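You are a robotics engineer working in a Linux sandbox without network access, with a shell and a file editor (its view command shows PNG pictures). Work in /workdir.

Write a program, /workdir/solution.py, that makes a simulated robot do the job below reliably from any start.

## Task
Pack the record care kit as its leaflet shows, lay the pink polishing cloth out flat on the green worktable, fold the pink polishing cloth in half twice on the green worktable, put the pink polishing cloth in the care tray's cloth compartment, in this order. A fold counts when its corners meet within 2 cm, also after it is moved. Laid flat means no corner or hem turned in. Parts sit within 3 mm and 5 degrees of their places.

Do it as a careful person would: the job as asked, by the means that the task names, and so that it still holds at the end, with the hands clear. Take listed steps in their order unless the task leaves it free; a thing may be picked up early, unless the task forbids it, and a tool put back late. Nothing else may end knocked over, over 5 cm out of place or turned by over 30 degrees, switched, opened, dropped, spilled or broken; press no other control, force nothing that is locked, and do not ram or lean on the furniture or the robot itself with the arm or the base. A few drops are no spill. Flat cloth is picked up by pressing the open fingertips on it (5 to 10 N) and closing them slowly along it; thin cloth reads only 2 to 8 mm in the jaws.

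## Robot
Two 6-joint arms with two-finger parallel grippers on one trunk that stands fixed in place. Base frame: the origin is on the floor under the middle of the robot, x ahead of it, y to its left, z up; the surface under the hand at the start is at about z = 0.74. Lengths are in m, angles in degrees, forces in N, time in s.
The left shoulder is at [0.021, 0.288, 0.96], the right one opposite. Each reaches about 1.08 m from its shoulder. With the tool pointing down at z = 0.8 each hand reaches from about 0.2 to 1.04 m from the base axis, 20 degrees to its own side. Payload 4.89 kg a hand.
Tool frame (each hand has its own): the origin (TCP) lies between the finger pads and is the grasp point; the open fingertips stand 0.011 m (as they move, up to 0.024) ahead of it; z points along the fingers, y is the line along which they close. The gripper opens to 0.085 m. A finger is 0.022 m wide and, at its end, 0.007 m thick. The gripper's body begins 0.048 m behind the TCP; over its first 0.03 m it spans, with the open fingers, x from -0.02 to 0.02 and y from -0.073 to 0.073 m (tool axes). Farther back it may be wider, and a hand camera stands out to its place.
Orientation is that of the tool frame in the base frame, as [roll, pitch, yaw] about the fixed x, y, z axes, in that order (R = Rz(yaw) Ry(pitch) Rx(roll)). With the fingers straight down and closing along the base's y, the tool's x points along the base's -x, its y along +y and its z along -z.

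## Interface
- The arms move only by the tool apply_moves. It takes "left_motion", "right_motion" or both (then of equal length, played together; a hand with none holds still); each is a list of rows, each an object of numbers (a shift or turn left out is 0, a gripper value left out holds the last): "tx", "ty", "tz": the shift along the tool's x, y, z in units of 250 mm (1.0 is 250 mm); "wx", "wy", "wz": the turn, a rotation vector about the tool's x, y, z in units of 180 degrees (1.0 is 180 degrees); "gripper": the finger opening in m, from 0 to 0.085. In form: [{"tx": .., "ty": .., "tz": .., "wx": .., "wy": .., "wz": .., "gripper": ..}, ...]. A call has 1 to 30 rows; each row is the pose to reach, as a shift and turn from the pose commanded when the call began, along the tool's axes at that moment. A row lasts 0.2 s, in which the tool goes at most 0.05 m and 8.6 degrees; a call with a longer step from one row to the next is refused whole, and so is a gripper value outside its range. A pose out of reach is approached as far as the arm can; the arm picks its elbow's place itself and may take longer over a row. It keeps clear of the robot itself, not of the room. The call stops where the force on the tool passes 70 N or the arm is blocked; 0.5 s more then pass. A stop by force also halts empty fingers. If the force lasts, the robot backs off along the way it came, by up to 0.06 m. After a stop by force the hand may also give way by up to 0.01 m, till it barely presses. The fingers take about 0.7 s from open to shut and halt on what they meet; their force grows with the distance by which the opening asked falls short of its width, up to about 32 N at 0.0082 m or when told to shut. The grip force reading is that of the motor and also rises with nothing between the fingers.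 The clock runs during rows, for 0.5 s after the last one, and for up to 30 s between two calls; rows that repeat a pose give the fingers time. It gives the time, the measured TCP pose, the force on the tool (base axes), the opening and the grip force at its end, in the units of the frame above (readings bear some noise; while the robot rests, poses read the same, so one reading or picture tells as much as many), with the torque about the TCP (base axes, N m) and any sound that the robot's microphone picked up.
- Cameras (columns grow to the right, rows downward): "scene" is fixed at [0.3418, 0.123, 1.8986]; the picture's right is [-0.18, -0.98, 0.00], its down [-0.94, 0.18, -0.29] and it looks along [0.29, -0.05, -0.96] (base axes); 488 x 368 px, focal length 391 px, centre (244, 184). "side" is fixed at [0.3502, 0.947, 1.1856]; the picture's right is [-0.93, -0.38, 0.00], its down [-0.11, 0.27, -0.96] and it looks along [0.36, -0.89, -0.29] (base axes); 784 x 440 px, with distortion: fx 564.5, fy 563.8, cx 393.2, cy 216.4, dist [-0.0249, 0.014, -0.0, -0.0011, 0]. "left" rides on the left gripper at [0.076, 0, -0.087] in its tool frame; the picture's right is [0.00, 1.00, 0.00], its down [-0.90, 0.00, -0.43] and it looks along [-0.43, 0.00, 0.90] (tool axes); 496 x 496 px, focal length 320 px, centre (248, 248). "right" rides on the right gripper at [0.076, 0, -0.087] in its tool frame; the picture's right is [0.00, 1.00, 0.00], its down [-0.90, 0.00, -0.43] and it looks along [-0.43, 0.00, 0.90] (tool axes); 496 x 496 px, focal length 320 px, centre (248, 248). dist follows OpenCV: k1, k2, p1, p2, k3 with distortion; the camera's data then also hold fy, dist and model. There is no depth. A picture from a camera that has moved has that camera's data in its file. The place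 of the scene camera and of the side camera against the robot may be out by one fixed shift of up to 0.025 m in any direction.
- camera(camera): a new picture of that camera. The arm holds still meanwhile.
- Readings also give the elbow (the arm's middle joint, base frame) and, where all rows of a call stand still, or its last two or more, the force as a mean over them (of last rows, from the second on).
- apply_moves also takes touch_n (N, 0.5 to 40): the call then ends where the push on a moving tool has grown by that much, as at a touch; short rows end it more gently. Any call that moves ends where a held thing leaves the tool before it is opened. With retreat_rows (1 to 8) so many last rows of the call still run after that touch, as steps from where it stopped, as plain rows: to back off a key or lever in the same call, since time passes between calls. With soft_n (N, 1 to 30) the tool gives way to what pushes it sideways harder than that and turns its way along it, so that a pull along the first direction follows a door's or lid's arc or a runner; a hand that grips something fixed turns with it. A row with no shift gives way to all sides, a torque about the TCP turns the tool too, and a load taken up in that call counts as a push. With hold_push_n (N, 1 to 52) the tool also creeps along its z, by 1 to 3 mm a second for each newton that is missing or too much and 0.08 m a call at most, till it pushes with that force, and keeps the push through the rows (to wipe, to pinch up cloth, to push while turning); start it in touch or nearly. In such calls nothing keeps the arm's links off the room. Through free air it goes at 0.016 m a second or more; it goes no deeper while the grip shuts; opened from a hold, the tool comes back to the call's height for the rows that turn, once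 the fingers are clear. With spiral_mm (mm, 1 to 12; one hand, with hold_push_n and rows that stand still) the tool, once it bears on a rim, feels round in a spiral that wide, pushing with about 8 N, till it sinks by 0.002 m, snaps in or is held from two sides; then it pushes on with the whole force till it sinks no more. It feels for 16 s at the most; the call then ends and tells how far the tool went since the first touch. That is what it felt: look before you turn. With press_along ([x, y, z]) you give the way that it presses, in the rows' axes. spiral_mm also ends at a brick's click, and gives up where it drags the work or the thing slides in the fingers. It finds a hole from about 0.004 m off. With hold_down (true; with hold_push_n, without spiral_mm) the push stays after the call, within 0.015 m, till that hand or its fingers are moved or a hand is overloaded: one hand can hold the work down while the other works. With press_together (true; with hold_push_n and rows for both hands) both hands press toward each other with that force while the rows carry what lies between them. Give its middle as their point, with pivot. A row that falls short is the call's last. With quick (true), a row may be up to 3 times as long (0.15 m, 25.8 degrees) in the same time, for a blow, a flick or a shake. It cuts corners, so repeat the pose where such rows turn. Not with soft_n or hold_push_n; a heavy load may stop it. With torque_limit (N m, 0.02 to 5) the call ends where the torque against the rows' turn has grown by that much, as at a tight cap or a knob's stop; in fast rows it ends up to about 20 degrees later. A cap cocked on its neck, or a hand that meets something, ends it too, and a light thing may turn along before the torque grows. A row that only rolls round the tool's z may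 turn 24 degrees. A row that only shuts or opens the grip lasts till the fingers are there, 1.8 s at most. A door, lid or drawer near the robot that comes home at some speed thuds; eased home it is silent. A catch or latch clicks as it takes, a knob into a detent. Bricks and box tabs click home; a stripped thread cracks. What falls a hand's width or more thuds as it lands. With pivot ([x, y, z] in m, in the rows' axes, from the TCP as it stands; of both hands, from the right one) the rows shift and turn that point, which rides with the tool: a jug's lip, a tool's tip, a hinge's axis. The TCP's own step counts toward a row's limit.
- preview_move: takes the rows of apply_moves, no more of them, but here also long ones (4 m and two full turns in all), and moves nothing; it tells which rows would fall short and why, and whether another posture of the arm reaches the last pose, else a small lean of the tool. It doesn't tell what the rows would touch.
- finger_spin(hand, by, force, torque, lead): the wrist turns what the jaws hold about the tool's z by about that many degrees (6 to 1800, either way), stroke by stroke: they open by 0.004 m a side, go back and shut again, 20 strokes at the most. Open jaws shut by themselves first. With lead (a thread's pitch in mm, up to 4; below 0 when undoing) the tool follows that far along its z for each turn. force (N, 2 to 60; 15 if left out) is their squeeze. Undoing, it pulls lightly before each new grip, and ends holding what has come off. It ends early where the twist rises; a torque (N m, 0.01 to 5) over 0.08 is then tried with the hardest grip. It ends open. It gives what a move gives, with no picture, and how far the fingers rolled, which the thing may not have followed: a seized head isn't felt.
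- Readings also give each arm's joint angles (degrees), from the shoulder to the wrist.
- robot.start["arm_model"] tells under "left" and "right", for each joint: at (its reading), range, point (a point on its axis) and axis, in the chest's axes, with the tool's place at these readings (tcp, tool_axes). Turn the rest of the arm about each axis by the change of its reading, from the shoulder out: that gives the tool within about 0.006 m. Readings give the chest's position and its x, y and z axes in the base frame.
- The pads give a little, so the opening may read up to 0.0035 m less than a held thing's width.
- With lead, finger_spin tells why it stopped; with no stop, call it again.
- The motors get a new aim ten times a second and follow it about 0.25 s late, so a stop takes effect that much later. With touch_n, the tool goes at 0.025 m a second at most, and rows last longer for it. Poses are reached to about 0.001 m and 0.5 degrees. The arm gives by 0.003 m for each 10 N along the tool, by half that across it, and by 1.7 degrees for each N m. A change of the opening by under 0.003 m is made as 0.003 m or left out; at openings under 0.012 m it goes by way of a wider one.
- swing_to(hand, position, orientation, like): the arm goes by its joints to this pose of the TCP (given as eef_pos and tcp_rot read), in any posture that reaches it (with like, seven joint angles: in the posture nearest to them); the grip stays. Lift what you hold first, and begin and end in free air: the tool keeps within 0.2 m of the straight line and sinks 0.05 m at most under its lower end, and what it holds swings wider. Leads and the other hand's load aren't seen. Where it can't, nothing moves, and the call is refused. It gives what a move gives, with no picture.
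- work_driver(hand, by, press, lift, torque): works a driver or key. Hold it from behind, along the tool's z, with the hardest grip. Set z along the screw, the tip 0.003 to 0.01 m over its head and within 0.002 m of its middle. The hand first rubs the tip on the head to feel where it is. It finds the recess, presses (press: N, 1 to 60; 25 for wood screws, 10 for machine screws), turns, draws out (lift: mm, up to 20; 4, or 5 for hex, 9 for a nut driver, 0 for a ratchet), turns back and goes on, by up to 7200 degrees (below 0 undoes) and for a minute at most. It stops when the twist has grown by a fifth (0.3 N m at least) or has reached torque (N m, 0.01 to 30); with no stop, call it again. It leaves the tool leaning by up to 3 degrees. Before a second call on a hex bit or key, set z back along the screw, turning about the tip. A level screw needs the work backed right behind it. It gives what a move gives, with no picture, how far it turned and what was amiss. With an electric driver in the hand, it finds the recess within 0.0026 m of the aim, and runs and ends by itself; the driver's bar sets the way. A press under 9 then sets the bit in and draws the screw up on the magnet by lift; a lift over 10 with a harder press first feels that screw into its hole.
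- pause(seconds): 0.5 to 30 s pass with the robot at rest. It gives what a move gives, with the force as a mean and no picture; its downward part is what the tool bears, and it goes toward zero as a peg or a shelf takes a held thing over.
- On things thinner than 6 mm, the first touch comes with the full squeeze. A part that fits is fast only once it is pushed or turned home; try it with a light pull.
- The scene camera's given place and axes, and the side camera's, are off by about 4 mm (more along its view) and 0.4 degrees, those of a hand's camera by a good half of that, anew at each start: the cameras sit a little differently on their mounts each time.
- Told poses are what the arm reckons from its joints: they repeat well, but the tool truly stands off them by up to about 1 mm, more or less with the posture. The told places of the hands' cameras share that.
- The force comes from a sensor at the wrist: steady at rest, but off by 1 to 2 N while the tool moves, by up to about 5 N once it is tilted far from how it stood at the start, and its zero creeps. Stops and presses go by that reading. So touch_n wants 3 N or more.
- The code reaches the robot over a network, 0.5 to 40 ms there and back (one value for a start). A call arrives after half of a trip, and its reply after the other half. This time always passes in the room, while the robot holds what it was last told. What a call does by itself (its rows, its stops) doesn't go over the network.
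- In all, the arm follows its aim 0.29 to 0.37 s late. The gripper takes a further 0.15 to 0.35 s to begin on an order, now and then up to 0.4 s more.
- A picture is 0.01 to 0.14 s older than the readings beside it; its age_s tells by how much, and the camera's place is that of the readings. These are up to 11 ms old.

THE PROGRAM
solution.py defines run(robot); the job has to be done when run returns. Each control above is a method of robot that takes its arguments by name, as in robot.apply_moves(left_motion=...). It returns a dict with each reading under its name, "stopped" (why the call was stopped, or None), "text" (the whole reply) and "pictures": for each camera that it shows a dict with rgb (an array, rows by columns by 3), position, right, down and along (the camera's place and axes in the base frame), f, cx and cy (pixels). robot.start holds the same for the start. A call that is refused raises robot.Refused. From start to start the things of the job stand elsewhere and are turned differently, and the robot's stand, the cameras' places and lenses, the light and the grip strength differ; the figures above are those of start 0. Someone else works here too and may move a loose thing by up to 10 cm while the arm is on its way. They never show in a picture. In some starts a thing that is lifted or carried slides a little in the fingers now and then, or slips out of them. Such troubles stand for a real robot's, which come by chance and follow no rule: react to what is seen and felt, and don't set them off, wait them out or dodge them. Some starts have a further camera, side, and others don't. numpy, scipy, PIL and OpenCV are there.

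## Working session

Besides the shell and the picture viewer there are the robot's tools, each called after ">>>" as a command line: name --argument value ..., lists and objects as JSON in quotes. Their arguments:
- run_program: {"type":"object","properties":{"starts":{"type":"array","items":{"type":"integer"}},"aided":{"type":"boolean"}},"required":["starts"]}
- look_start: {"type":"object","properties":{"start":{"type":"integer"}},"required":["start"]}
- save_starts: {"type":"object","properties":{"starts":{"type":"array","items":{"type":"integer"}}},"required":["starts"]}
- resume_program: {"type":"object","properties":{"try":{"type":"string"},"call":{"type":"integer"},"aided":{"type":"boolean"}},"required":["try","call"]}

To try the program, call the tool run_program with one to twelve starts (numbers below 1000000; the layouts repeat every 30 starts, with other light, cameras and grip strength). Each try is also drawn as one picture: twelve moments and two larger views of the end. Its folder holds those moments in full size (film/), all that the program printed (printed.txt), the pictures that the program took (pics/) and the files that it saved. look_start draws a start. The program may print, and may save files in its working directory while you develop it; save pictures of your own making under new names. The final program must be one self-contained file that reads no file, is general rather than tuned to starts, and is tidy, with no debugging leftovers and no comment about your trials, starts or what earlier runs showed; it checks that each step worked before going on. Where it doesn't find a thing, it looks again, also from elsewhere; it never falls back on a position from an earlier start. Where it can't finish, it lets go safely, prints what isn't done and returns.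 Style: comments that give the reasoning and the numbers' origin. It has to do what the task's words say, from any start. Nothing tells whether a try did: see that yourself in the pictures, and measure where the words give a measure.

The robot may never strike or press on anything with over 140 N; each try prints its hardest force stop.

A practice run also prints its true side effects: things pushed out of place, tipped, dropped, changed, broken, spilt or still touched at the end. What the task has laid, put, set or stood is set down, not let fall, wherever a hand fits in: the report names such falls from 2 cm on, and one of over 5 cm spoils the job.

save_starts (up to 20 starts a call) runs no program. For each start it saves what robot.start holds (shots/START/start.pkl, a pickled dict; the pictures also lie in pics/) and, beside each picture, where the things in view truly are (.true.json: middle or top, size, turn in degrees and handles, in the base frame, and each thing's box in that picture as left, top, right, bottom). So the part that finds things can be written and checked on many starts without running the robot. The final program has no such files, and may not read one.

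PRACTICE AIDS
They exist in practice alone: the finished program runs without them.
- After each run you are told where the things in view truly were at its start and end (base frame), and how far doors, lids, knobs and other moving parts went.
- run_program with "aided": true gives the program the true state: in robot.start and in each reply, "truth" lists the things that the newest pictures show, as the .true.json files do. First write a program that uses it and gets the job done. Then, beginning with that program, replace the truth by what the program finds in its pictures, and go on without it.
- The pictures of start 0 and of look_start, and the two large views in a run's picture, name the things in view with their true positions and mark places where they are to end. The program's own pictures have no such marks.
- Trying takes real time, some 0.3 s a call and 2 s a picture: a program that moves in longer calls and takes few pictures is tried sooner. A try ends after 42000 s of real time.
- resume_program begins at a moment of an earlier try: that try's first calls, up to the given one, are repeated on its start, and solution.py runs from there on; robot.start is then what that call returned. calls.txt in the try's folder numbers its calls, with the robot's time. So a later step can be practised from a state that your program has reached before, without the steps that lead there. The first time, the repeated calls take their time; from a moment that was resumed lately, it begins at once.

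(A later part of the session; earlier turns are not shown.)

```bash
cd /workdir; cat src/50_bench.py src/55_pack.py
```

```text
# ------------------------------------------------------------------------------------------------
# What is known of the bench
# ------------------------------------------------------------------------------------------------

SAFE_Z = 0.89                       # the TCP's height at which shut fingers pass over the tall bottle
PARKED = {"left": tool([0.40, 0.60, 1.05]), "right": tool([0.42, -0.45, 1.05])}
TRAY_MET = 0.35                     # a true fit meets about 0.7 of the tray's borders, a false one under 0.2


def overlook(point, height, yaw=0.0, lean=12.0):
    """A tool pose whose camera is that high over the table and has the point clear of the fingers."""
    frame = tool(np.zeros(3), yaw, lean * toward(yaw))
    eye = np.array([*(np.asarray(point)[:2] - 0.03 * height * toward(yaw)), TABLE_Z + height])
    return shifted(frame, eye - apply(frame, CAMERA_IN_TOOL[:3, 3]))


@functools.lru_cache(maxsize=None)
def hand_points(opening):
    """Points over the gripper, its camera and the wrist, for clearance checks; the first 60 are on a fingertip."""
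    weights = np.array([np.prod(np.where(list(itertools.product((0, 1), repeat=3)), mix, 1 - np.array(mix)), 1)
                        for mix in itertools.product((0, 0.33, 0.67, 1), (0, 0.25, 0.5, 0.75, 1), (0, 0.5, 1))])
    camera = [(x, y, z) for z in (-0.072, -0.125) for x in (0.04, 0.10) for y in (-0.028, 0.028)]
    wrist = [(x, y, z) for z in (-0.16, -0.30) for x in (-0.06, 0.06) for y in (-0.06, 0.06)]
    return np.vstack([weights @ block for block in [*hand_blocks(opening), np.array(camera), np.array(wrist)]])


class Bench:
    """The tray and the parts as last seen, and the cameras that see them."""

    def __init__(self, robot):
        self.robot = robot
        self.arms = Arms(robot)
        self.mount = {hand: np.eye(4) for hand in HANDS}
        self.gains = {}
        self.tray = None
        self.loose = {}             # part -> frame
        self.packed = []
        self.wide_views = []

    def look(self, hand):
        picture = self.robot.camera(camera=hand)["pictures"][hand]
        if hand not in self.gains:      # each camera's first view is a wide one
            view = View(picture, opening=self.arms.gap(hand))
            self.gains[hand] = white_balance(view.smooth[view.clear > 0])
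        return View(picture, self.mount[hand], self.arms.gap(hand), self.gains[hand])

    def view_from(self, hand, frame):
        """Go there over the top of everything, and take a picture."""
        here = self.arms.aim[hand]
        way = [at_height(here, SAFE_Z)] if here[2, 3] < SAFE_Z - 0.005 else []
        self.arms.travel(**{hand: way + [frame]})
        return self.look(hand)

    def places(self):
        return {**self.loose, **{part: self.tray @ part.pocket for part in self.packed}}

    def clearance(self, points, but=None):
        """The least distance of these points from the parts and the tray."""
        local = apply(inverse(self.tray), points)
        foam, cloth = (outside(size, local - [x, 0, 0]) for x, size in (FOAM_BAY, CLOTH_BAY))
        walls = np.maximum(outside(TRAY_SIZE, local), -np.minimum(foam, cloth))
        least = min(block_distance(across, local[:, 2] - top).min()
                    for across, top in ((walls, TRAY_TOP), (foam, FOAM_TOP), (cloth, POCKET_FLOOR)))
        for part, frame in self.places().items():
            near = points[dist(points, part.middle(frame)) < np.hypot(part.radius, part.height / 2) + 0.03]
            if part is not but and len(near):
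                least = min(least, part.distance(apply(inverse(frame), near)).min())
        return least

    def without_parts(self, view, extra=()):
        """A copy of the view in which the known parts block the sight."""
        other = copy.copy(view)
        other.clear = view.clear.copy()
        for part, frame in [*self.places().items(), *extra]:
            other.hide(apply(frame, part.edge))
        return other

    def track_tray(self, views, held=()):
        """Bring the tray's place up to date, searching if it has been moved; False if it isn't to be seen."""
        def fit_from(frame):
            self.tray = frame
            return refine_tray(frame, [self.without_parts(view, held) for view in views], self.packed)[::2]

        before = self.tray
        fits = [] if before is None else [fit_from(before)]
        if not fits or fits[0][1] < 1.5 * TRAY_MET:
            fits.append(fit_from(search_tray(views, self.packed, before)))
        frame, met = max(fits, key=lambda fit: fit[1])
        # In deep shade few borders are met; then it does if the search comes out at the old place.
        seen = met > TRAY_MET or (before is not None and dist(fits[1][0][:3, 3], before[:3, 3]) < 0.003)
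        self.tray = frame if seen else before
        return seen

    def calibrate(self, hand, far_views):
        """A hand camera sits some millimetres off its told place, more than the pockets' 1 mm of play.

        Seen from three sides, the tray gives its own place and the camera's seat together.
        """
        for _ in range(3):
            middle = apply(self.tray, [FOAM_BAY[0], 0, 0])[:2]
            slack = self.arms.slack_yaw(hand, middle)
            views = [self.view_from(hand, tool([*(middle + 0.04 * toward(slack + yaw)), z], slack + yaw))
                     for yaw, z in ((-100, 0.90), (5, 0.95), (110, 0.89))]
            frame, mount, met = refine_tray(self.tray, views + far_views, self.packed, mount=self.mount[hand])
            if min(refine_tray(frame, [view], self.packed, reaches=(2,))[2] for view in views) > TRAY_MET:
                self.tray, self.mount[hand] = frame, mount
                return
            # The views disagree, so the tray was moved meanwhile.
            for view in views + far_views:
                view.frame = view.told @ self.mount[hand]
            far_views = [self.view_from(hand, overlook(middle, 0.42))]
            self.track_tray(far_views)
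        raise GiveUp("the tray could not be measured")

    def overview(self, round_number=0):
        """Views of the right half of the table from high up; each further round stands elsewhere."""
        offset = 0.07 * toward(137 * round_number) * (round_number > 0)
        middle = np.array([0.53, -0.20]) if self.tray is None else self.tray[:2, 3] - [0.08, 0]
        spots = [middle + offset + [0, y] for y in (-0.14, 0.03, 0.20, 0.37)[:3 + (round_number > 0)]]
        spots.sort(key=lambda spot: spot[1] * np.sign(middle[1] - self.arms.aim["right"][1, 3] + 1e-6))
        self.wide_views = [self.view_from("right", overlook(spot, 0.42)) for spot in spots]
        return self.wide_views

    def take_stock(self):
        """Find the tray, calibrate the right camera on it and find the parts."""
        self.arms.travel(grip={hand: WIDE_OPEN for hand in HANDS}, left=PARKED["left"],
                         right=overlook([0.53, -0.34], 0.42))
        for round_number in range(4):
            views = self.overview(round_number)
            if self.track_tray(views):
                self.calibrate("right", views)
                self.loose = search_parts(KIT, views, self.tray, {})
                return
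        raise GiveUp("the tray was not found")

    def recheck(self, views):
        """Drop what these views should show and don't, and look in them for what is missing."""
        for part, frame in list(self.loose.items()):
            shown = [view for view in views if view.sees(view.project(apply(frame, part.edge))).mean() > 0.8]
            if shown:
                score, frame = slide(part, [frame], shown, square_of_shifts(0.004, 0.001))[0]
                if likeness(part, frame, shown)[0] < DOUBTFUL:
                    del self.loose[part]
        missing = [part for part in KIT if part not in self.places()]
        if missing:
            self.loose.update(search_parts(missing, views, self.tray, self.places()))

    def is_seated(self, part, views):
        """Whether the views show the part down in its pocket; one on the rim stands 10 mm higher."""
        home = self.tray @ part.pocket
        frame = refine(part.seated, home, views, (0, 1) if part.round else (0, 1, 5), (4, 3, 2))
        return (dist(frame[:3, 3], home[:3, 3]) < 0.0025 and turn_between(frame, home) < 4
                and likeness(part.seated, frame, views)[0] > DOUBTFUL)

    def hunt(self, part):
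        """Search the table and the tray for a lost part, from new places each time."""
        for round_number in range(4):
            views = self.overview(round_number)
            self.track_tray(views)
            self.recheck(views)
            if part not in self.loose:
                self.loose.update(search_parts([part], views, self.tray, self.places(), on_tray=True))
            if part in self.loose:
                return
        raise GiveUp(f"the {part.name} was not found")


# ------------------------------------------------------------------------------------------------
# Packing
# ------------------------------------------------------------------------------------------------

SQUEEZE = 0.008                     # asking for this much under a part's width gives the full grip
RELEASE = 0.006                     # the jaws open by this much to let go between close neighbours
MOST_LEAN = 56.0                    # leaning further, the gripper's body would meet the table

# frame: the TCP's pose in the part's frame; aside: how far off centre the open jaws come down.
Grasp = collections.namedtuple("Grasp", "frame width aside merit")


def backed_off(frame, distance):
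    return shifted(frame, -distance * frame[:3, 2])


def lean_of(rotation):
    """How far a tool's fingers point away from straight down."""
    return angle_between(rotation[:3, 2], -UP)


def standing_grasps(part):
    """From straight above, at the part's own grip.

    Higher up or off the middle only where room is short, and leaning only too near the robot's body.
    """
    sides = [(yaw, part.grip_width, 0.0) for yaw in range(0, 360, 15 if part.round else 180)]
    if not part.round:
        sides += [(yaw, width, shift) for yaw in (0, 180) for width, shift in
                  ((part.grip_width, part.size[0] / 4), (part.grip_width, -part.size[0] / 4))]
        sides += [(yaw, part.size[0], 0.0) for yaw in (90, 270) if part.size[0] < 0.07]
    for (yaw, width, shift), (rise, lean) in itertools.product(sides, ((0, 0), (0.005, 0), (0.003, 16), (0.003, -16))):
        tips = pose([shift, 0, part.grip_height + rise], spin(UP, yaw) @ DOWN @ spin([0, 1, 0], lean))
        yield Grasp(backed_off(tips, fingertip(width)), width, 0.0,
                    -0.003 * ((rise > 0) + (shift != 0) + (width != part.grip_width)) - 0.02 * (lean != 0))


def tumbled_grasps(part, frame):
    """For a part that lies on its side or its top.

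    Best is a hand that leans toward the part's top: a quarter turn about the closing line then stands
    the part up. Where there is no room for that, any grasp serves to move it to a free place.
    """
    axis, ground = frame[:3, 2], apply(frame, part.edge)[:, 2].min()
    if not part.round:
        lines = [line for line in frame[:3, :3].T if abs(line[2]) < 0.6]
    elif axis[2] < -0.7:
        lines = [frame[:3, :3] @ [*toward(yaw), 0] for yaw in range(0, 180, 30)]
    else:
        lines = [unit(np.cross(UP, axis))]
    rolls = part.round and axis[2] >= -0.7
    for line, side, lean, share in itertools.product(lines, (1, -1), (54, 45, 20, 0, -20, -45),
                                                     (0.42, 0.22, 0.62, 0.88) if rolls else (0.5,)):
        along = spin(line, lean) @ unit(line * line[2] - UP)
        hand = pose(apply(frame, UP * share * part.height),
                    np.column_stack([np.cross(side * line, along), side * line, along]))
        rise = ground + 0.002 - apply(hand, hand_points(0.03)[:60, :] * [1, 0, 1])[:, 2].min()
        hand = backed_off(hand, max(rise, 0.0) / -along[2])
        skin = apply(inverse(hand) @ frame, part.skin)
        between = skin[(abs(skin[:, 0]) < 0.012) & (skin[:, 2] < 0.020)]
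        if len(between) and np.ptp(between[:, 1]) < 0.075:
            grasp = inverse(frame) @ hand
            tilt = angle_between(next_attitude(frame[:3, :3], grasp)[:, 2], UP)
            merit = 1e-4 * (angle_between(axis, UP) - tilt) + 0.002 * hand[2, 0] - 0.004 * abs(share - 0.42)
            for aside in (0.0, 0.004, -0.004) if rolls else (0.0,):     # a cylinder rolls into the jaws
                yield Grasp(grasp, np.ptp(between[:, 1]), aside, merit - abs(aside))


def next_attitude(rotation, grasp):
    """The most upright way in which a part that is held like that can be set down squarely."""
    options = []
    for face in np.vstack([np.eye(3), -np.eye(3)]):
        if abs(face[2]) < 0.5:      # on its side: the one that is most nearly up, the jaws staying level
            face = unit(face - grasp[:3, 1] * (face @ grasp[:3, 1]) + 1e-6 * UP)
        attitude = swing(rotation @ face, UP) @ rotation
        lean = lean_of(attitude @ grasp[:3, :3])
        options.append((lean > MOST_LEAN, round(-face[2]), lean, attitude))
    return min(options, key=lambda option: option[:3])[3]


class Packer:
    """Puts the parts in their pockets with the right hand."""

    def __init__(self, bench):
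        self.bench, self.arms = bench, bench.arms
        self.part = None            # the part in the jaws,
        self.held = None            # its pose in the tool's frame,
        self.width = 0.0            # and its width between the pads
        self.missed = []            # tool poses in which a part could not be taken; others go before these

    def pack_all(self):
        bench, tries = self.bench, collections.Counter()
        while len(bench.packed) < len(KIT) or not self.all_seated():
            part = next(part for part in KIT if part not in bench.packed)
            tries[part] += 1
            if tries[part] > 12:
                raise GiveUp(f"the {part.name} could not be packed")
            self.pack(part, tries[part])

    def all_seated(self):
        """A last look at the whole kit; what isn't seated counts as loose again."""
        bench = self.bench
        middle = apply(bench.tray, [FOAM_BAY[0], 0, 0])
        doubted = list(bench.packed)
        for offset in ([0.02, 0], [-0.03, 0.07], [0.07, -0.07]):
            view = bench.view_from("right", overlook(middle[:2] + offset, 0.27))
            bench.track_tray([view])
            doubted = [part for part in doubted if not bench.is_seated(part, [view])]
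            if not doubted:
                return True
        for part in doubted:
            self.unpack(part)
        return False

    def unpack(self, part):
        self.bench.packed.remove(part)
        self.bench.loose[part] = self.bench.tray @ part.pocket

    def pack(self, part, attempt):
        """One go at a part. If anything is amiss it ends with the hand empty and up, for a new look."""
        if part not in self.bench.loose:
            self.bench.hunt(part)
        view = self.look_over(part, attempt)
        if view is None or not self.pick(part, view):
            return
        if not self.insert() and self.holding():
            self.set_down()
        if self.part is not None:       # it has slipped out, and is searched for in the next go
            self.let_go(self.width + RELEASE)

    def look_over(self, part, attempt):
        """A view of the part from above and a little aside, from a new side in each attempt.

        None if the part has gone, or if it sits in its pocket after all.
        """
        bench = self.bench
        place = part.middle(bench.loose.pop(part))[:2]
        aside = 0.05 * toward(bearing(bench.tray[:2, 3] - place) + 100 * (attempt - 1))
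        view = bench.view_from("right", overlook(place + aside, 0.29))
        bench.track_tray([view])
        if dist(place, apply(bench.tray, part.pocket[:3, 3])[:2]) < 0.01 and bench.is_seated(part, [view]):
            bench.packed.append(part)
            return None
        bench.loose.update(search_parts([part], [view], bench.tray, bench.places(), hints=[place]))
        bench.recheck([view])
        return view if part in bench.loose else None

    # Choosing the grasp

    def seats(self, part, grasp, width):
        """Tool poses that have the part in its pocket and room to let go, best first, each with its merit."""
        bench, options = self.bench, []
        points = hand_points(round(width + RELEASE, 3))
        middle = apply(bench.tray, [FOAM_BAY[0], 0, 0])
        for yaw in range(0, 360, 15 if part.round else 180):
            frame = bench.tray @ part.pocket @ pose(np.zeros(3), spin(UP, yaw)) @ grasp
            if self.arms.wrist_allows("right", frame) and lean_of(frame) < 20:
                room = bench.clearance(apply(frame, points), part)
                merit = (min(room, 0.002)
                         - 0.004 * dist(apply(frame, CAMERA_IN_TOOL[:3, 3])[:2], middle[:2])   # a view of the tray
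                         - 3e-6 * abs(self.arms.split("right", frame)[1])
                         - 0.002 * (not part.round and bool(part.marks) and yaw == 180))       # labels all one way
                if room > -0.0005:
                    options.append((merit, frame))
        return sorted(options, key=lambda option: -option[0])

    def in_reach(self, hand, stretch=1.0):
        """Whether the arm gets to this tool pose from above."""
        return self.arms.wrist_allows("right", hand) and all(
            self.arms.stretch("right", frame) < stretch
            for frame in (hand, backed_off(hand, 0.05), at_height(backed_off(hand, 0.05), SAFE_Z)))

    def choose_grasp(self, part, frame):
        """The best grasp that has room and is within reach, and the opening to come down with."""
        bench, options = self.bench, []
        standing = angle_between(frame[:3, 2], UP) < 50
        ground = apply(frame, part.edge)[:, 2].min()
        for grasp in standing_grasps(part) if standing else tumbled_grasps(part, frame):
            hand = frame @ grasp.frame @ pose([0, grasp.aside, 0])
            if not self.in_reach(hand):
                continue
            misses = sum(dist(hand[:3, 3], other[:3, 3]) < 0.008 and abs(hand[:3, 1] @ other[:3, 1]) > 0.95
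                         and hand[:3, 2] @ other[:3, 2] > 0.97 for other in self.missed)
            merit = grasp.merit - 4e-6 * abs(self.arms.split("right", hand)[1]) - 0.008 * misses
            if standing and not part.round:
                merit += max([seat[0] for seat in self.seats(part, grasp.frame, grasp.width)], default=-0.01)
            openings = []
            for play in (0.016, 0.011, 0.006):
                opening = round(min(grasp.width + play, WIDE_OPEN), 3)
                points = apply(hand, hand_points(opening))
                # The way in counts too: the fingertips pass all points behind their last place.
                points = np.vstack([points] + [points[:240] - back * hand[:3, 2] for back in (0.015, 0.03)])
                room = bench.clearance(points, part)
                if points[:, 2].min() > ground + 0.0005 and room > -0.001:
                    openings.append((merit + min(room, play / 2) - 0.01 * (room < 0.001), opening))
            if openings:
                options.append((*max(openings), hand, grasp))
        for _, opening, hand, grasp in sorted(options, key=lambda option: -option[0]):
            if self.arms.can_reach(right=[at_height(hand, SAFE_Z), backed_off(hand, 0.04), hand]):
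                return grasp, opening
        raise GiveUp(f"there is no room to take the {part.name}")

    # The moves

    def holding(self):
        """The pads give by up to 3.5 mm; empty, the jaws close by the whole squeeze."""
        left = "left the tool" in (self.arms.reply["stopped"] or "")
        return not left and self.arms.gap("right") > self.width - 0.0055

    def let_go(self, opening):
        """Open and draw straight back, then up."""
        self.arms.set_grip(right=min(opening, WIDE_OPEN))
        self.part = None
        here = self.arms.aim["right"]
        back = backed_off(here, 0.04)
        self.arms.move(right=[backed_off(here, 0.015), back, at_height(back, max(SAFE_Z, back[2, 3] + 0.02))],
                       settle=1)

    def pick(self, part, far_view):
        """Take the part. False if the hand is still empty."""
        bench, arms = self.bench, self.arms
        for _ in range(3):
            frame = bench.loose[part]
            grasp, opening = self.choose_grasp(part, frame)
            # The last look is from just over the part, so that it can hardly have been moved since.
            proud = -apply(inverse(grasp.frame), part.edge)[:, 2].min() + fingertip(opening)
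            hover = backed_off(frame @ grasp.frame, proud + 0.014)
            here = arms.aim["right"]
            level = max(SAFE_Z, hover[2, 3])
            arms.travel(grip={"right": opening},
                        right=[at_height(here, max(level, here[2, 3])), at_height(hover, level), hover])
            found = self.confirm(part, frame, far_view, bench.look("right"))
            if found is None:
                return False
            if dist(found[:3, 3], frame[:3, 3]) < 0.012 and turn_between(found, frame) < 12:
                break
        else:
            return False
        hand = found @ grasp.frame @ pose([0, grasp.aside, 0])
        arms.move(right=backed_off(hand, proud + 0.005))
        arrived = arms.move(right=hand, step=0.01, options={"touch_n": 5})
        # A tumbled part's height is less sure, and it is only to be set down anew, so a shorter grasp does.
        if arrived or dist(arms.pose("right")[:3, 3], hand[:3, 3]) < (0.003 if found[2, 2] > 0.9 else 0.008):
            self.width = grasp.width
            arms.set_grip(right=self.width - SQUEEZE)
            if self.holding() and arms.gap("right") < self.width + 0.004:
                # The jaws centre the part between them; along the pads it stays where it was.
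                miss = apply(inverse(arms.pose("right")), hand[:3, 3]) * [1, 0, 1]
                self.part, self.held = part, pose(miss) @ inverse(grasp.frame)
                del bench.loose[part]
                return True
        self.missed.append(hand)
        self.let_go(opening)
        return False

    def confirm(self, part, frame, far_view, view):
        """The part's pose from both views; None if the near one doesn't show it there any more."""
        bench = self.bench
        _, alone = fit_at(part, part.middle(frame), [view], bench.tray)
        _, found = fit_part(part, [frame, alone], [far_view, view], grounds_at(frame[:3, 3], bench.tray))
        score, score_alone = (likeness(part, fit, [view])[0] for fit in (found, alone))
        if score < max(DOUBTFUL, score_alone - 0.4):
            bench.loose[part] = alone
            return None
        if part.round:
            found[:3, :3] = swing(frame[:3, 2], found[:3, 2]) @ frame[:3, :3]
        bench.loose[part] = found
        return found

    def carry(self, goal):
        """Take the part to over its goal, as low as it safely goes, as one does with what could drop."""
        arms, start = self.arms, self.arms.aim["right"]
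        points = np.vstack([hand_points(round(self.width, 3))[::3], apply(self.held, self.part.edge[::2])])
        line = [start] + arms.line("right", start, goal, arms.rows_needed("right", start, goal, 0.035, 7.5))
        for foot in np.arange(TRAY_TOP + 0.02, 0.92, 0.005):
            way = [shifted(frame, UP * (foot - apply(frame, points)[:, 2].min())) for frame in line]
            if (way[0][2, 3] > start[2, 3] - 0.02
                    and self.bench.clearance(np.vstack([apply(frame, points) for frame in way])) > 0.012):
                break
        first = at_height(start, min(way[0][2, 3], start[2, 3] + 0.01))
        return arms.move(right=[first, *way], settle=1) and self.holding()

    def look_at_held(self, view):
        """Bring the part's pose in the jaws up to date: it may have slid along the pads or turned on them."""
        part, hand = self.part, self.arms.pose("right")
        kept = refine(part, hand @ self.held, [view], (0, 1), (4, 3, 2))
        shifts = square_of_shifts(0.016, 0.002)[:, [0, 2, 1]] @ hand[:3, :3].T
        turned = [hand @ pose(np.zeros(3), spin([0, 1, 0], angle)) @ self.held for angle in range(-24, 25, 6)]
        slid = max((refine(part, frame, [view], reaches=(4, 3, 2)) for _, frame in slide(part, turned, [view], shifts)[:3]),
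                   key=lambda frame: likeness(part, frame, [view])[0])
        if likeness(part, slid, [view])[0] > likeness(part, kept, [view])[0] + 0.25:
            self.held = inverse(hand) @ slid
        elif dist(kept[:3, 3], (hand @ self.held)[:3, 3]) < 0.002:
            self.held = inverse(hand) @ kept

    def insert(self):
        """Put the held part in its pocket and let go. False if it is still held, or lost on the way."""
        bench, arms, part = self.bench, self.arms, self.part
        for _ in range(4):
            seats = self.seats(part, inverse(self.held), self.width)
            if not seats or not self.carry(seats[0][1]):
                return False
            home = inverse(bench.tray) @ seats[0][1] @ self.held
            view = bench.look("right")
            self.look_at_held(view)
            if not bench.track_tray([view], [(part, arms.pose("right") @ self.held)]):
                return False
            goal = bench.tray @ home @ inverse(self.held)
            if dist(goal[:2, 3], arms.aim["right"][:2, 3]) < 0.006 and turn_between(goal, arms.aim["right"]) < 5:
                break
        else:
            return False

        def standing_proud():
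            return arms.pose("right")[2, 3] - goal[2, 3]

        way = [at_height(goal, arms.aim["right"][2, 3]), shifted(goal, UP * (POCKET_DEPTH + 0.004))]
        if not (arms.move(right=way, step=0.02) and self.holding()):
            return False
        arms.move(right=shifted(goal, -UP * 0.0005), step=0.0025, options={"touch_n": 4})
        # A part that has entered only needs pushing on; feeling round would drag the light tray about.
        if 0.0015 < standing_proud() < POCKET_DEPTH - 0.0015 and self.holding():
            arms.move(right=at_height(arms.aim["right"], goal[2, 3] - 0.0005), step=0.002, options={"touch_n": 7})
        if standing_proud() > 0.003 and self.holding():
            arms.play({"right": [arms.aim["right"]] * 3}, hold_push_n=8, spiral_mm=4)
        if standing_proud() > 0.003 and self.holding():
            arms.move(right=shifted(arms.aim["right"], UP * 0.025), step=0.015)
            return False
        self.let_go(self.width + RELEASE)
        view = bench.look("right")
        bench.packed.append(part)
        bench.track_tray([view])
        if not bench.is_seated(part, [view]):
            self.unpack(part)
        return True

    def free_spots(self):
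        """Flat, bare places for the held part, as (x, y, ground): near ones with room all round first."""
        here, part = self.arms.aim["right"][:2, 3], self.part
        plan, spots = Plan(here - 0.35, here + 0.35, 0.005), []
        reach = np.hypot(part.radius, part.height / 4)
        for name, ground in (("table", TABLE_Z), ("board", BOARD_Z)):
            bare = np.any([seen & (odds > 0.5) for odds, seen in
                           (plan.straighten(view, view.odds(name), ground) for view in self.bench.wide_views)], 0)
            room = ndimage.distance_transform_edt(np.pad(bare, 1))[1:-1:3, 1:-1:3] * plan.cell - reach
            spots += [(dist(place, here) - 4 * min(free, 0.04), np.array([*place, ground]))
                      for place, free in zip(plan.points[::3, ::3][room > 0.008], room[room > 0.008])]
        return [spot for _, spot in sorted(spots, key=lambda spot: spot[0])]

    def can_be_stood_up(self, part, frame):
        """Whether a hand that leans toward the top of this lying part has reach and room."""
        top = unit(frame[:2, 2])
        hand = tool(part.middle(frame) + 0.005 * UP, bearing(top), MOST_LEAN * top)
        return self.in_reach(hand, 0.95) and self.bench.clearance(apply(hand, hand_points(0.05))) > 0.005

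    def set_down(self):
        """Set the held part on a free place, as upright as the grasp allows, to be taken afresh."""
        bench, arms, part = self.bench, self.arms, self.part
        attitude = next_attitude((arms.aim["right"] @ self.held)[:3, :3], inverse(self.held))
        lying, yaws = abs(attitude[2, 2]) < 0.7, [0, 45, -45, 90, -90, 135, -135, 180]
        if lying:       # a hand that leans toward the robot would meet its trunk, so the top should point away
            yaws.sort(key=lambda yaw: abs(wrap(bearing(attitude[:, 2]) + yaw)))
        opening = min(self.width + 0.015, WIDE_OPEN)
        points = np.vstack([hand_points(round(opening, 3)), apply(self.held, part.edge)])
        for picky, spot, yaw in itertools.product((lying, False), self.free_spots()[:600:3], yaws):
            frame = resting(part, spot, spin(UP, yaw) @ attitude, spot[2])
            goal = frame @ inverse(self.held)
            if (self.in_reach(goal) and (not picky or self.can_be_stood_up(part, frame))
                    and bench.clearance(apply(goal, points)) > 0.02
                    and arms.can_reach(right=[shifted(arms.aim["right"], UP * 0.05), shifted(goal, UP * 0.05), goal])):
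                break
        else:
            raise GiveUp(f"there is no free place to set down the {part.name}")
        if self.carry(goal):
            arms.move(right=shifted(goal, UP * 0.016), step=0.02)
            arms.move(right=shifted(goal, -UP * 0.012), step=0.003, options={"touch_n": 3.5})
            self.let_go(opening)
            bench.loose[part] = frame
```

```bash
cd /workdir; cat dev/trace.py dev/st.py dev/tv.py; python dev/st.py 72; python dev/st.py 71
```

```text
def _short(x):
    if isinstance(x, Part): return x.name
    if isinstance(x, np.ndarray): return ('T%s/%.0f' % (x[:3, 3].round(4), angle_between(x[:3, 2], UP))) if x.shape == (4, 4) else str(x.round(3)) if x.size < 9 else 'arr'
    if isinstance(x, (tuple, list)): return '(' + ','.join(map(_short, x[:6])) + ')'
    if isinstance(x, dict): return '{' + ','.join(_short(k) for k in x) + '}'
    if isinstance(x, (float, np.floating)): return '%.4g' % x
    if isinstance(x, (bool, np.bool_, int, str, type(None), np.integer)): return str(x)
    return '.'
SPY = []
def trace(owner, *names, enter=False):
    for name in names:
        def wrap_(f, name=name):
            def g(*a, **k):
                args = ','.join(s for s in map(_short, a) if s != '.')
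                if enter:
                    log('>', name, args)
                    if SPY: old, SPY[0].tag = SPY[0].tag, name + ':' + args[:24]
                r = f(*a, **k)
                if enter and SPY: SPY[0].tag = old
                log('<', name, args[:40] if enter else args[:120], '->', _short(r)); return r
            return g
        if owner is None: globals()[name] = wrap_(globals()[name])
        else: setattr(owner, name, wrap_(getattr(owner, name)))
TN = dict(zip([p.name for p in KIT], ['green bubble level', 'walnut record brush', 'purple stylus gel pot', 'black stylus scale', 'silver record weight', 'red stylus box', 'yellow stylus brush', 'orange cleaner bottle', 'blue cleaner bottle', 'brass spindle adapter']))
def report_parts():
    t = TRUTH.get('record care tray')
    if not t: return
    T = pose([*t['centre'][:2], 0], spin(UP, t['yaw'])); bad = []
    for p in KIT:
        q = TRUTH.get(TN[p.name])
        if q and (dist(p.middle(T @ p.pocket), q['centre']) > 0.003 or q['tilt'] > 4): bad.append((p.name, q['centre'], q['tilt']))
    log('RESULT parts not seated:', bad)
import glob,re,sys,numpy as np
rows=[]
for r in sorted(glob.glob('/workdir/runs/0[5-9]*')):
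    try: L=open(r+'/log.txt').read().split('\n')
    except: continue
    if int(r.split('/')[-1][:3])<int(sys.argv[1]): continue
    seq='';flat=None;strip=None;f=False;last=None
    for l in L:
        if l.startswith('CLOTH see'):
            C=np.array([[float(x) for x in w.split(',')] for w in l.split()[2:6]]); top=float(l.split('top ')[1].split()[0])
            if f: strip=C,top; break
            last=C,top,float(l.split('open ')[1].split()[0])
        if l.startswith('> spread'): seq+='S'
        if l.startswith('> smooth'): seq+='m'
        if l.startswith('> draw'): seq+='p'
        if l.startswith('> fold_once'): f=True; flat=last
    if not seq: continue
    n=r.split('/')[-1]; s=int(re.findall(r'start(\d+)',n)[0]) if 'start' in n else -1
    if strip is None: print(n[:3],s%30,seq,'--'); continue
    C,top=strip; d=[np.linalg.norm(C[i]-C[(i+1)%4]) for i in range(4)]; k=int(d[0]+d[2]>d[1]+d[3])
    print(n[:3],'%2d'%(s%30),'%-16s'%seq,'flat z',flat[0][:,2].astype(int),'| off %2.0f %2.0f'%(d[k],d[k+2]),'z %2d %2d'%(max(C[k,2],C[k+1,2]),max(C[k+2,2],C[(k+3)%4,2])),'top',top,'BAD'*bool(max(d[k],d[k+2])>15))
"""tv.py cols RUN:n ... : straightened top views (x up, y left) with the true corners marked"""
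import sys,os; from util import *
ims=[];lab=[]
for a in sys.argv[2:]:
    run,ns=a.split(':')
    for n in ns.split(','):
        d=load(f'/workdir/runs/{run}/v{int(n):03d}.pkl'); p=d['pic']; im=p['rgb']
        L=open(f'/workdir/runs/{run}/log.txt').read().split('\n'); i=[k for k,l in enumerate(L) if f'pic v{int(n):03d}' in l][0]
        l=next(l for l in L[i:] if l.startswith('CLOTH')); C=np.array([[float(x) for x in w.split(',')] for w in l.split()[2:6]])/1000
        r,g,b=np.moveaxis(im.astype(float)+10,-1,0); m=(r>1.3*g)&(b>.95*g)&(r>1.15*b); m=cv2.morphologyEx(m.astype('u1'),cv2.MORPH_OPEN,np.ones((9,9))); y,x=np.nonzero(m)
        ray=p['along']+(np.median(x)-p['cx'])/p['f']*np.array(p['right'])+(np.median(y)-p['cy'])/p['f']*np.array(p['down']); z0=.745+.015*(C[:,2].min()>.012); c=p['position']+ray*(z0-p['position'][2])/ray[2]
        S=float(os.environ.get('SPAN',.22)); u=(np.arange(390)-195)*S/390; P=np.dstack([c[0]-u[:,None]+0*u,c[1]-u[None]+0*u[:,None],np.full((390,390),z0)])-p['position']; z=P@p['along']
        o=cv2.remap(im,(p['cx']+p['f']*(P@p['right'])/z).astype('f4'),(p['cy']+p['f']*(P@p['down'])/z).astype('f4'),cv2.INTER_CUBIC); o=(255*np.clip((o/255.-.12)*1.45,0,1)).astype('u1').copy()
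        for k,q in enumerate(C):
            xy=(int(195-(q[1]-c[1])*390/S),int(195-(q[0]-c[0])*390/S)); cv2.circle(o,xy,2,[(255,255,0),(0,255,255),(0,0,255),(0,0,0)][k],-1)
        ims.append(o); lab.append(f'{run[4:]} v{n}')
sheet(ims,int(sys.argv[1]),labels=lab)
072  7 pmS              flat z [1 6 1 1] | off  4  4 z  2  5 top 11.0 
072  9 pSm              flat z [1 1 1 1] | off  4  2 z  2  4 top 13.0 
072 11 pSm              flat z [1 1 6 1] | off  6  2 z  5  3 top 9.0 
072 14 pSpSm            flat z [1 4 5 1] | off  9  6 z  6  7 top 13.0 
072 16 pSmmmpSSmmm --
072 17 pSSmSmpSp --
072 18 pm               flat z [1 1 1 1] | off 14  7 z  2  2 top 12.0 
072 23 pSm              flat z [1 1 6 1] | off  7  4 z  5  3 top 12.0 
072 24 pSm              flat z [1 1 1 1] | off  5  5 z  3  2 top 13.0 
072 26 pSm              flat z [1 1 1 1] | off  4  3 z  2  3 top 13.0 
072 27 pSmm             flat z [1 1 2 1] | off  6  2 z  1  2 top 12.0 
072 29 pSmm             flat z [1 1 1 1] | off  4  2 z  3  4 top 12.0 
071  0 pSSmSmSmSm       flat z [1 1 1 1] | off 25  3 z 16  3 top 21.0 BAD
071  2 pSm              flat z [1 5 1 1] | off  6  4 z  2  3 top 13.0 
071  5 pS               flat z [2 1 9 3] | off  8  7 z  6  5 top 13.0 
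071  8 pSm              flat z [2 9 1 2] | off  9  6 z  7  4 top 13.0 
071 10 pSSSSpSSmSmSmSmSm flat z [18  6  1  1] | off  9 35 z 10 20 top 25.0 BAD
071 12 pSmm             flat z [12  1  1  1] | off 12  4 z 11  2 top 14.0 
071 15 pSm              flat z [1 1 1 1] | off  4  5 z  2  2 top 13.0 
071 17 pSmSmSmSm        flat z [1 1 5 1] | off  2 22 z  4 10 top 17.0 BAD
071 19 pSm              flat z [2 1 1 1] | off  7  3 z  3  2 top 13.0 
071 22 pSppSmSm         flat z [ 1  1 10  1] | off  5 21 z 10  3 top 19.0 BAD
071 25 pSm              flat z [1 1 1 1] | off  4  3 z  2  4 top 12.0 
071 28 pSm              flat z [1 1 1 5] | off 11  7 z  2  7 top 12.0 
072  7 pmS              flat z [1 6 1 1] | off  4  4 z  2  5 top 11.0 
072  9 pSm              flat z [1 1 1 1] | off  4  2 z  2  4 top 13.0 
072 11 pSm              flat z [1 1 6 1] | off  6  2 z  5  3 top 9.0 
072 14 pSpSm            flat z [1 4 5 1] | off  9  6 z  6  7 top 13.0 
072 16 pSmmmpSSmmm --
072 17 pSSmSmpSp --
072 18 pm               flat z [1 1 1 1] | off 14  7 z  2  2 top 12.0 
072 23 pSm              flat z [1 1 6 1] | off  7  4 z  5  3 top 12.0 
072 24 pSm              flat z [1 1 1 1] | off  5  5 z  3  2 top 13.0 
072 26 pSm              flat z [1 1 1 1] | off  4  3 z  2  3 top 13.0 
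072 27 pSmm             flat z [1 1 2 1] | off  6  2 z  1  2 top 12.0 
072 29 pSmm             flat z [1 1 1 1] | off  4  2 z  3  4 top 12.0 
```

```bash
cd /workdir; ls runs | grep -E '^07[012]' | tr '\n' ' '; for r in runs/072_start916 runs/072_start917; do echo == $r; grep -E '^(CLOTH see|> (spread|smooth|draw|pull)|  OUT|  PINCH|  GRIP|.*pic v.*right)' $r/log.txt | awk '/> lay_flat/{f=1} 1' | cut -c1-170 | tail -75 | grep -vE 'pic v' | head -50; done
```

```text
070_start110 070_start123 070_start124 070_start126 070_start140 070_start351 070_start421 070_start451 070_start883 070_start913 070_start94 070_start96 071_start960 071_start962 071_start965 071_start968 071_start970 071_start972 071_start975 071_start977 071_start979 071_start982 071_start985 071_start988 072_start907 072_start909 072_start911 072_start914 072_start916 072_start917 072_start918 072_start923 072_start924 072_start926 072_start927 072_start929 == runs/072_start916
CLOTH see 852,467,1 892,393,1 991,353,2 855,368,1 open 0.28 top 61 d 84 107 137 99 x 180 45
  OUT sides [179.  42. 209. 104.] span [144. 220.] area 0.277  True 995,355:0.44*2 849,487:0.28- 897,489:0.18- 934,415:0.12- 951,371:0.02-
> pull ([0.838 0.34 ],[-0.942 -0.336],180,0,0)
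  PINCH l 851,345 g60 lean0 -> 3.2;
> draw left,35.9,False
CLOTH see 639,283,1 705,286,1 686,35,1 508,106,2 open 0.59 top 39 d 66 252 192 220 x 252 267
  OUT sides [111. 236. 206. 252.] span [208. 249.] area 0.583  True 705,287:0.68*1 686,35:0.68*2 489,97:0.60- 598,307:0.44-
> spread {left,right},{left,right},[1. 0.]
  PINCH l 695,279 g60 lean0 -> 2.0; r 679,46 g61 lean8 -> 2.9;
  GRIP l:1/6 r:2/21 233 [1. 0.]
CLOTH see 551,333,2 778,313,1 792,64,12 568,95,1 open 0.96 top 16 d 228 250 226 239 x 361 303
  OUT sides [240. 256. 229. 255.] span [262. 279.] area 0.950  True 551,334:0.74*0 789,316:0.66*1 795,62:0.63*2 571,74:0.16- 544,108:0.10-
> smooth [1. 0.]
CLOTH see 580,332,2 831,314,1 822,59,6 589,95,1 open 0.99 top 11 d 252 255 236 237 x 365 326
  OUT sides [251. 253. 237. 256.] span [264. 271.] area 0.988  True 579,332:0.76*0 822,58:0.74*2 830,316:0.46*1 592,74:0.18- 567,107:0.17-
> smooth [1. 0.],0.045
CLOTH see 624,328,2 875,310,1 865,55,6 632,91,1 open 0.99 top 11 d 252 255 236 237 x 364 327
  OUT sides [251. 255. 237. 256.] span [263. 273.] area 0.986  True 623,329:0.78*0 866,54:0.75*2 874,312:0.46*1 635,71:0.18- 611,104:0.16-
> smooth [0. 1.],0.045
CLOTH see 624,370,2 877,350,1 862,95,7 632,131,1 open 0.99 top 11 d 254 256 233 239 x 364 329
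  OUT sides [251. 256. 231. 254.] span [258. 270.] area 0.974  True 629,368:0.73*0 865,94:0.64*2 879,350:0.58*1 615,143:0.21- 640,111:0.19-
> pull ([0.629 0.368],[-0.631  0.776],88.25,0.7254,0.776)
  PINCH l 637,358 g60 lean0 -> 2.9;
> draw left,45,True
CLOTH see 520,104,19 574,248,1 769,341,6 638,202,7 open 0.52 top 37 d 155 216 191 154 x 344 79
  OUT sides [ 93. 344.  12. 302.] span [205. 345.] area 0.511  True 770,342:0.75*2 516,103:0.63*0 778,252:0.16- 595,291:0.10- 576,251:0.05*1
> spread {left,right},{left,right},[-1. -0.]
  PINCH l 604,280 g61 lean0 -> 3.2; r 527,111 g60 lean0 -> 3.6;
  GRIP l:1/16 r:0/24 212 [-1. -0.]
CLOTH see 468,88,16 484,291,1 579,337,1 682,158,1 open 0.75 top 25 d 204 106 207 226 x 273 239
  OUT sides [251. 155. 222. 228.] span [256. 260.] area 0.752  True 468,85:0.70*0 589,377:0.27- 681,138:0.17- 451,304:0.15- 697,172:0.14-
> spread {left,right},{left,right},[1. 0.]
  PINCH l 674,147 g60 lean0 -> 2.9; r 477,95 g60 lean0 -> 2.0;
  GRIP l:3/13 r:0/19 218 [1. 0.]
CLOTH see 783,103,15 550,106,13 539,351,5 765,318,1 open 0.96 top 17 d 233 245 228 216 x 348 302
  OUT sides [252. 249. 243. 222.] span [258. 265.] area 0.945  True 538,352:0.78*2 791,321:0.68- 788,96:0.60*0 547,98:0.37*1 726,344:0.09-
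> smooth [1. 0.]
CLOTH see 819,98,10 578,107,14 569,350,5 801,324,1 open 0.99 top 14 d 241 243 233 227 x 355 311
  OUT sides [255. 249. 248. 230.] span [260. 269.] area 0.979  True 569,352:0.76*2 821,94:0.73*0 824,321:0.39- 579,98:0.37*1 798,341:0.20-
> smooth [-1. -0.],0.045
CLOTH see 776,102,10 537,110,14 525,354,5 761,327,1 open 0.98 top 14 d 239 244 238 226 x 356 312
  OUT sides [257. 249. 245. 230.] span [259. 268.] area 0.981  True 524,355:0.72*2 777,98:0.56*0 534,100:0.50*1 781,323:0.37- 756,344:0.14-
> smooth [-0. -1.],0.045
CLOTH see 776,61,11 538,70,14 527,314,5 762,291,1 open 0.98 top 14 d 238 244 236 231 x 355 315
  OUT sides [255. 251. 244. 235.] span [261. 265.] area 0.988  True 526,315:0.72*2 777,57:0.52*0 535,59:0.49*1 782,286:0.38- 757,307:0.19-
== runs/072_start917
CLOTH see 565,453,1 573,364,1 639,249,1 477,326,1 open 0.33 top 63 d 89 133 179 155 x 217 103
  OUT sides [196. 167. 125. 113.] span [187. 226.] area 0.318  True 640,248:0.74*2 565,453:0.40*0 460,315:0.40- 613,439:0.27- 477,344:0.15-
> pull ([0.46  0.315],[-0.998 -0.062],112.3,0.4004,0.227)
  PINCH l 473,316 g60 lean0 -> 2.5;
> draw left,94.45,False
CLOTH see 485,302,4 509,259,1 606,203,1 453,64,1 open 0.36 top 36 d 49 112 207 240 x 156 203
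  OUT sides [164. 242. 112. 124.] span [157. 252.] area 0.337  True 607,203:0.71*2 448,57:0.58*3 531,301:0.52- 475,299:0.30*0
> spread {left,right},{left,right},[1. 0.]
  PINCH l 587,184 g46 lean0 -> 2.8; r 468,77 g46 lean0 -> 2.8;
  GRIP l:2/32 r:3/26 176 [1. 0.]
CLOTH see 534,24,1 526,263,1 765,259,5 729,26,1 open 0.83 top 29 d 239 239 236 195 x 330 312
  OUT sides [242. 235. 226. 223.] span [236. 264.] area 0.818  True 768,260:0.78*2 525,263:0.72*1 534,25:0.46*0 758,39:0.45- 736,30:0.09*3
> spread {left,right},{left,right},[-1. -0.]
  PINCH l 534,252 g60 lean0 -> 2.8; r 537,38 g60 lean0 -> 2.8;
  GRIP l:1/12 r:0/13 213 [-1. -0.]
CLOTH see 446,32,4 430,266,1 679,275,7 654,36,1 open 0.84 top 27 d 235 249 240 208 x 337 321
  OUT sides [228. 249. 235. 238.] span [239. 252.] area 0.848  True 681,276:0.77*2 431,269:0.69*1 448,34:0.60*0 685,49:0.38- 656,38:0.06*3
> smooth [-1. -0.]
CLOTH see 440,23,1 400,267,1 655,279,7 635,39,1 open 0.88 top 27 d 247 255 241 196 x 334 327
  OUT sides [228. 256. 245. 227.] span [246. 260.] area 0.876  True 402,268:0.79*1 657,279:0.71*2 665,52:0.49- 440,24:0.48*0 637,41:0.12*3
> spread {left,right},{left,right},[1. 0.]
  PINCH l 649,269 g60 lean0 -> 0.0; r 657,63 g60 lean2 -> 2.5;
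  PINCH l 639,257 g46 lean0 -> 2.5;
  GRIP l:2/8 r:3/4 192 [1. 0.]
CLOTH see 535,30,3 514,269,1 760,247,1 748,63,1 open 0.84 top 28 d 240 247 184 216 x 313 312
  OUT sides [247. 225. 242. 215.] span [237. 256.] area 0.856  True 515,269:0.83*1 762,247:0.74*2 751,32:0.37- 533,31:0.08*0
> smooth [1. 0.]
CLOTH see 568,28,1 539,264,1 792,247,1 782,63,1 open 0.86 top 28 d 238 254 184 217 x 313 315
  OUT sides [253. 221. 246. 214.] span [232. 258.] area 0.863  True 540,264:0.76*1 794,247:0.71*2 784,32:0.39- 537,42:0.15- 566,31:0.05*0
> pull ([0.54  0.264],[-0.635  0.772],86.61,0.7633,0.246)
  PINCH l 548,254 g60 lean0 -> 2.5;
> draw left,45,True
CLOTH see 582,144,1 484,53,1 521,142,1 711,279,1 open 0.47 top 43 d 134 96 234 187 x 61 320
  OUT sides [ 92. 277.  62. 271.] span [223. 314.] area 0.459  True 712,279:0.58*3 485,49:0.44*1
> spread {left,right},{left,right},[-1. -0.]
  PINCH l 704,269 g60 lean0 -> 2.0; r 494,59 g60 lean0 -> 2.5;
  GRIP l:3/2 r:1/1 233 [-1. -0.]
CLOTH see 495,128,1 446,26,1 492,111,1 452,269,1 open 0.32 top 53 d 113 97 163 147 x 17 243
  OUT sides [111. 244. 147. 153.] span [142. 243.] area 0.301  True 439,30:0.58*1 446,272:0.52*3 575,85:0.10- 552,234:0.08- 447,243:0.07-
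> pull ([0.446 0.272],[-0.658  0.753],77.01,0.519,0.034)
  PINCH l 465,251 g46 lean0 -> 4.5;
> draw left,45,True
CLOTH see 567,171,3 678,173,3 612,159,1 478,41,1 open 0.39 top 38 d 111 67 179 158 x 47 240
  OUT sides [ 91. 206.  74. 249.] span [150. 276.] area 0.383  True 475,34:0.39*3 535,220:0.34- 705,185:0.15- 497,27:0.13- 702,160:0.06-
```

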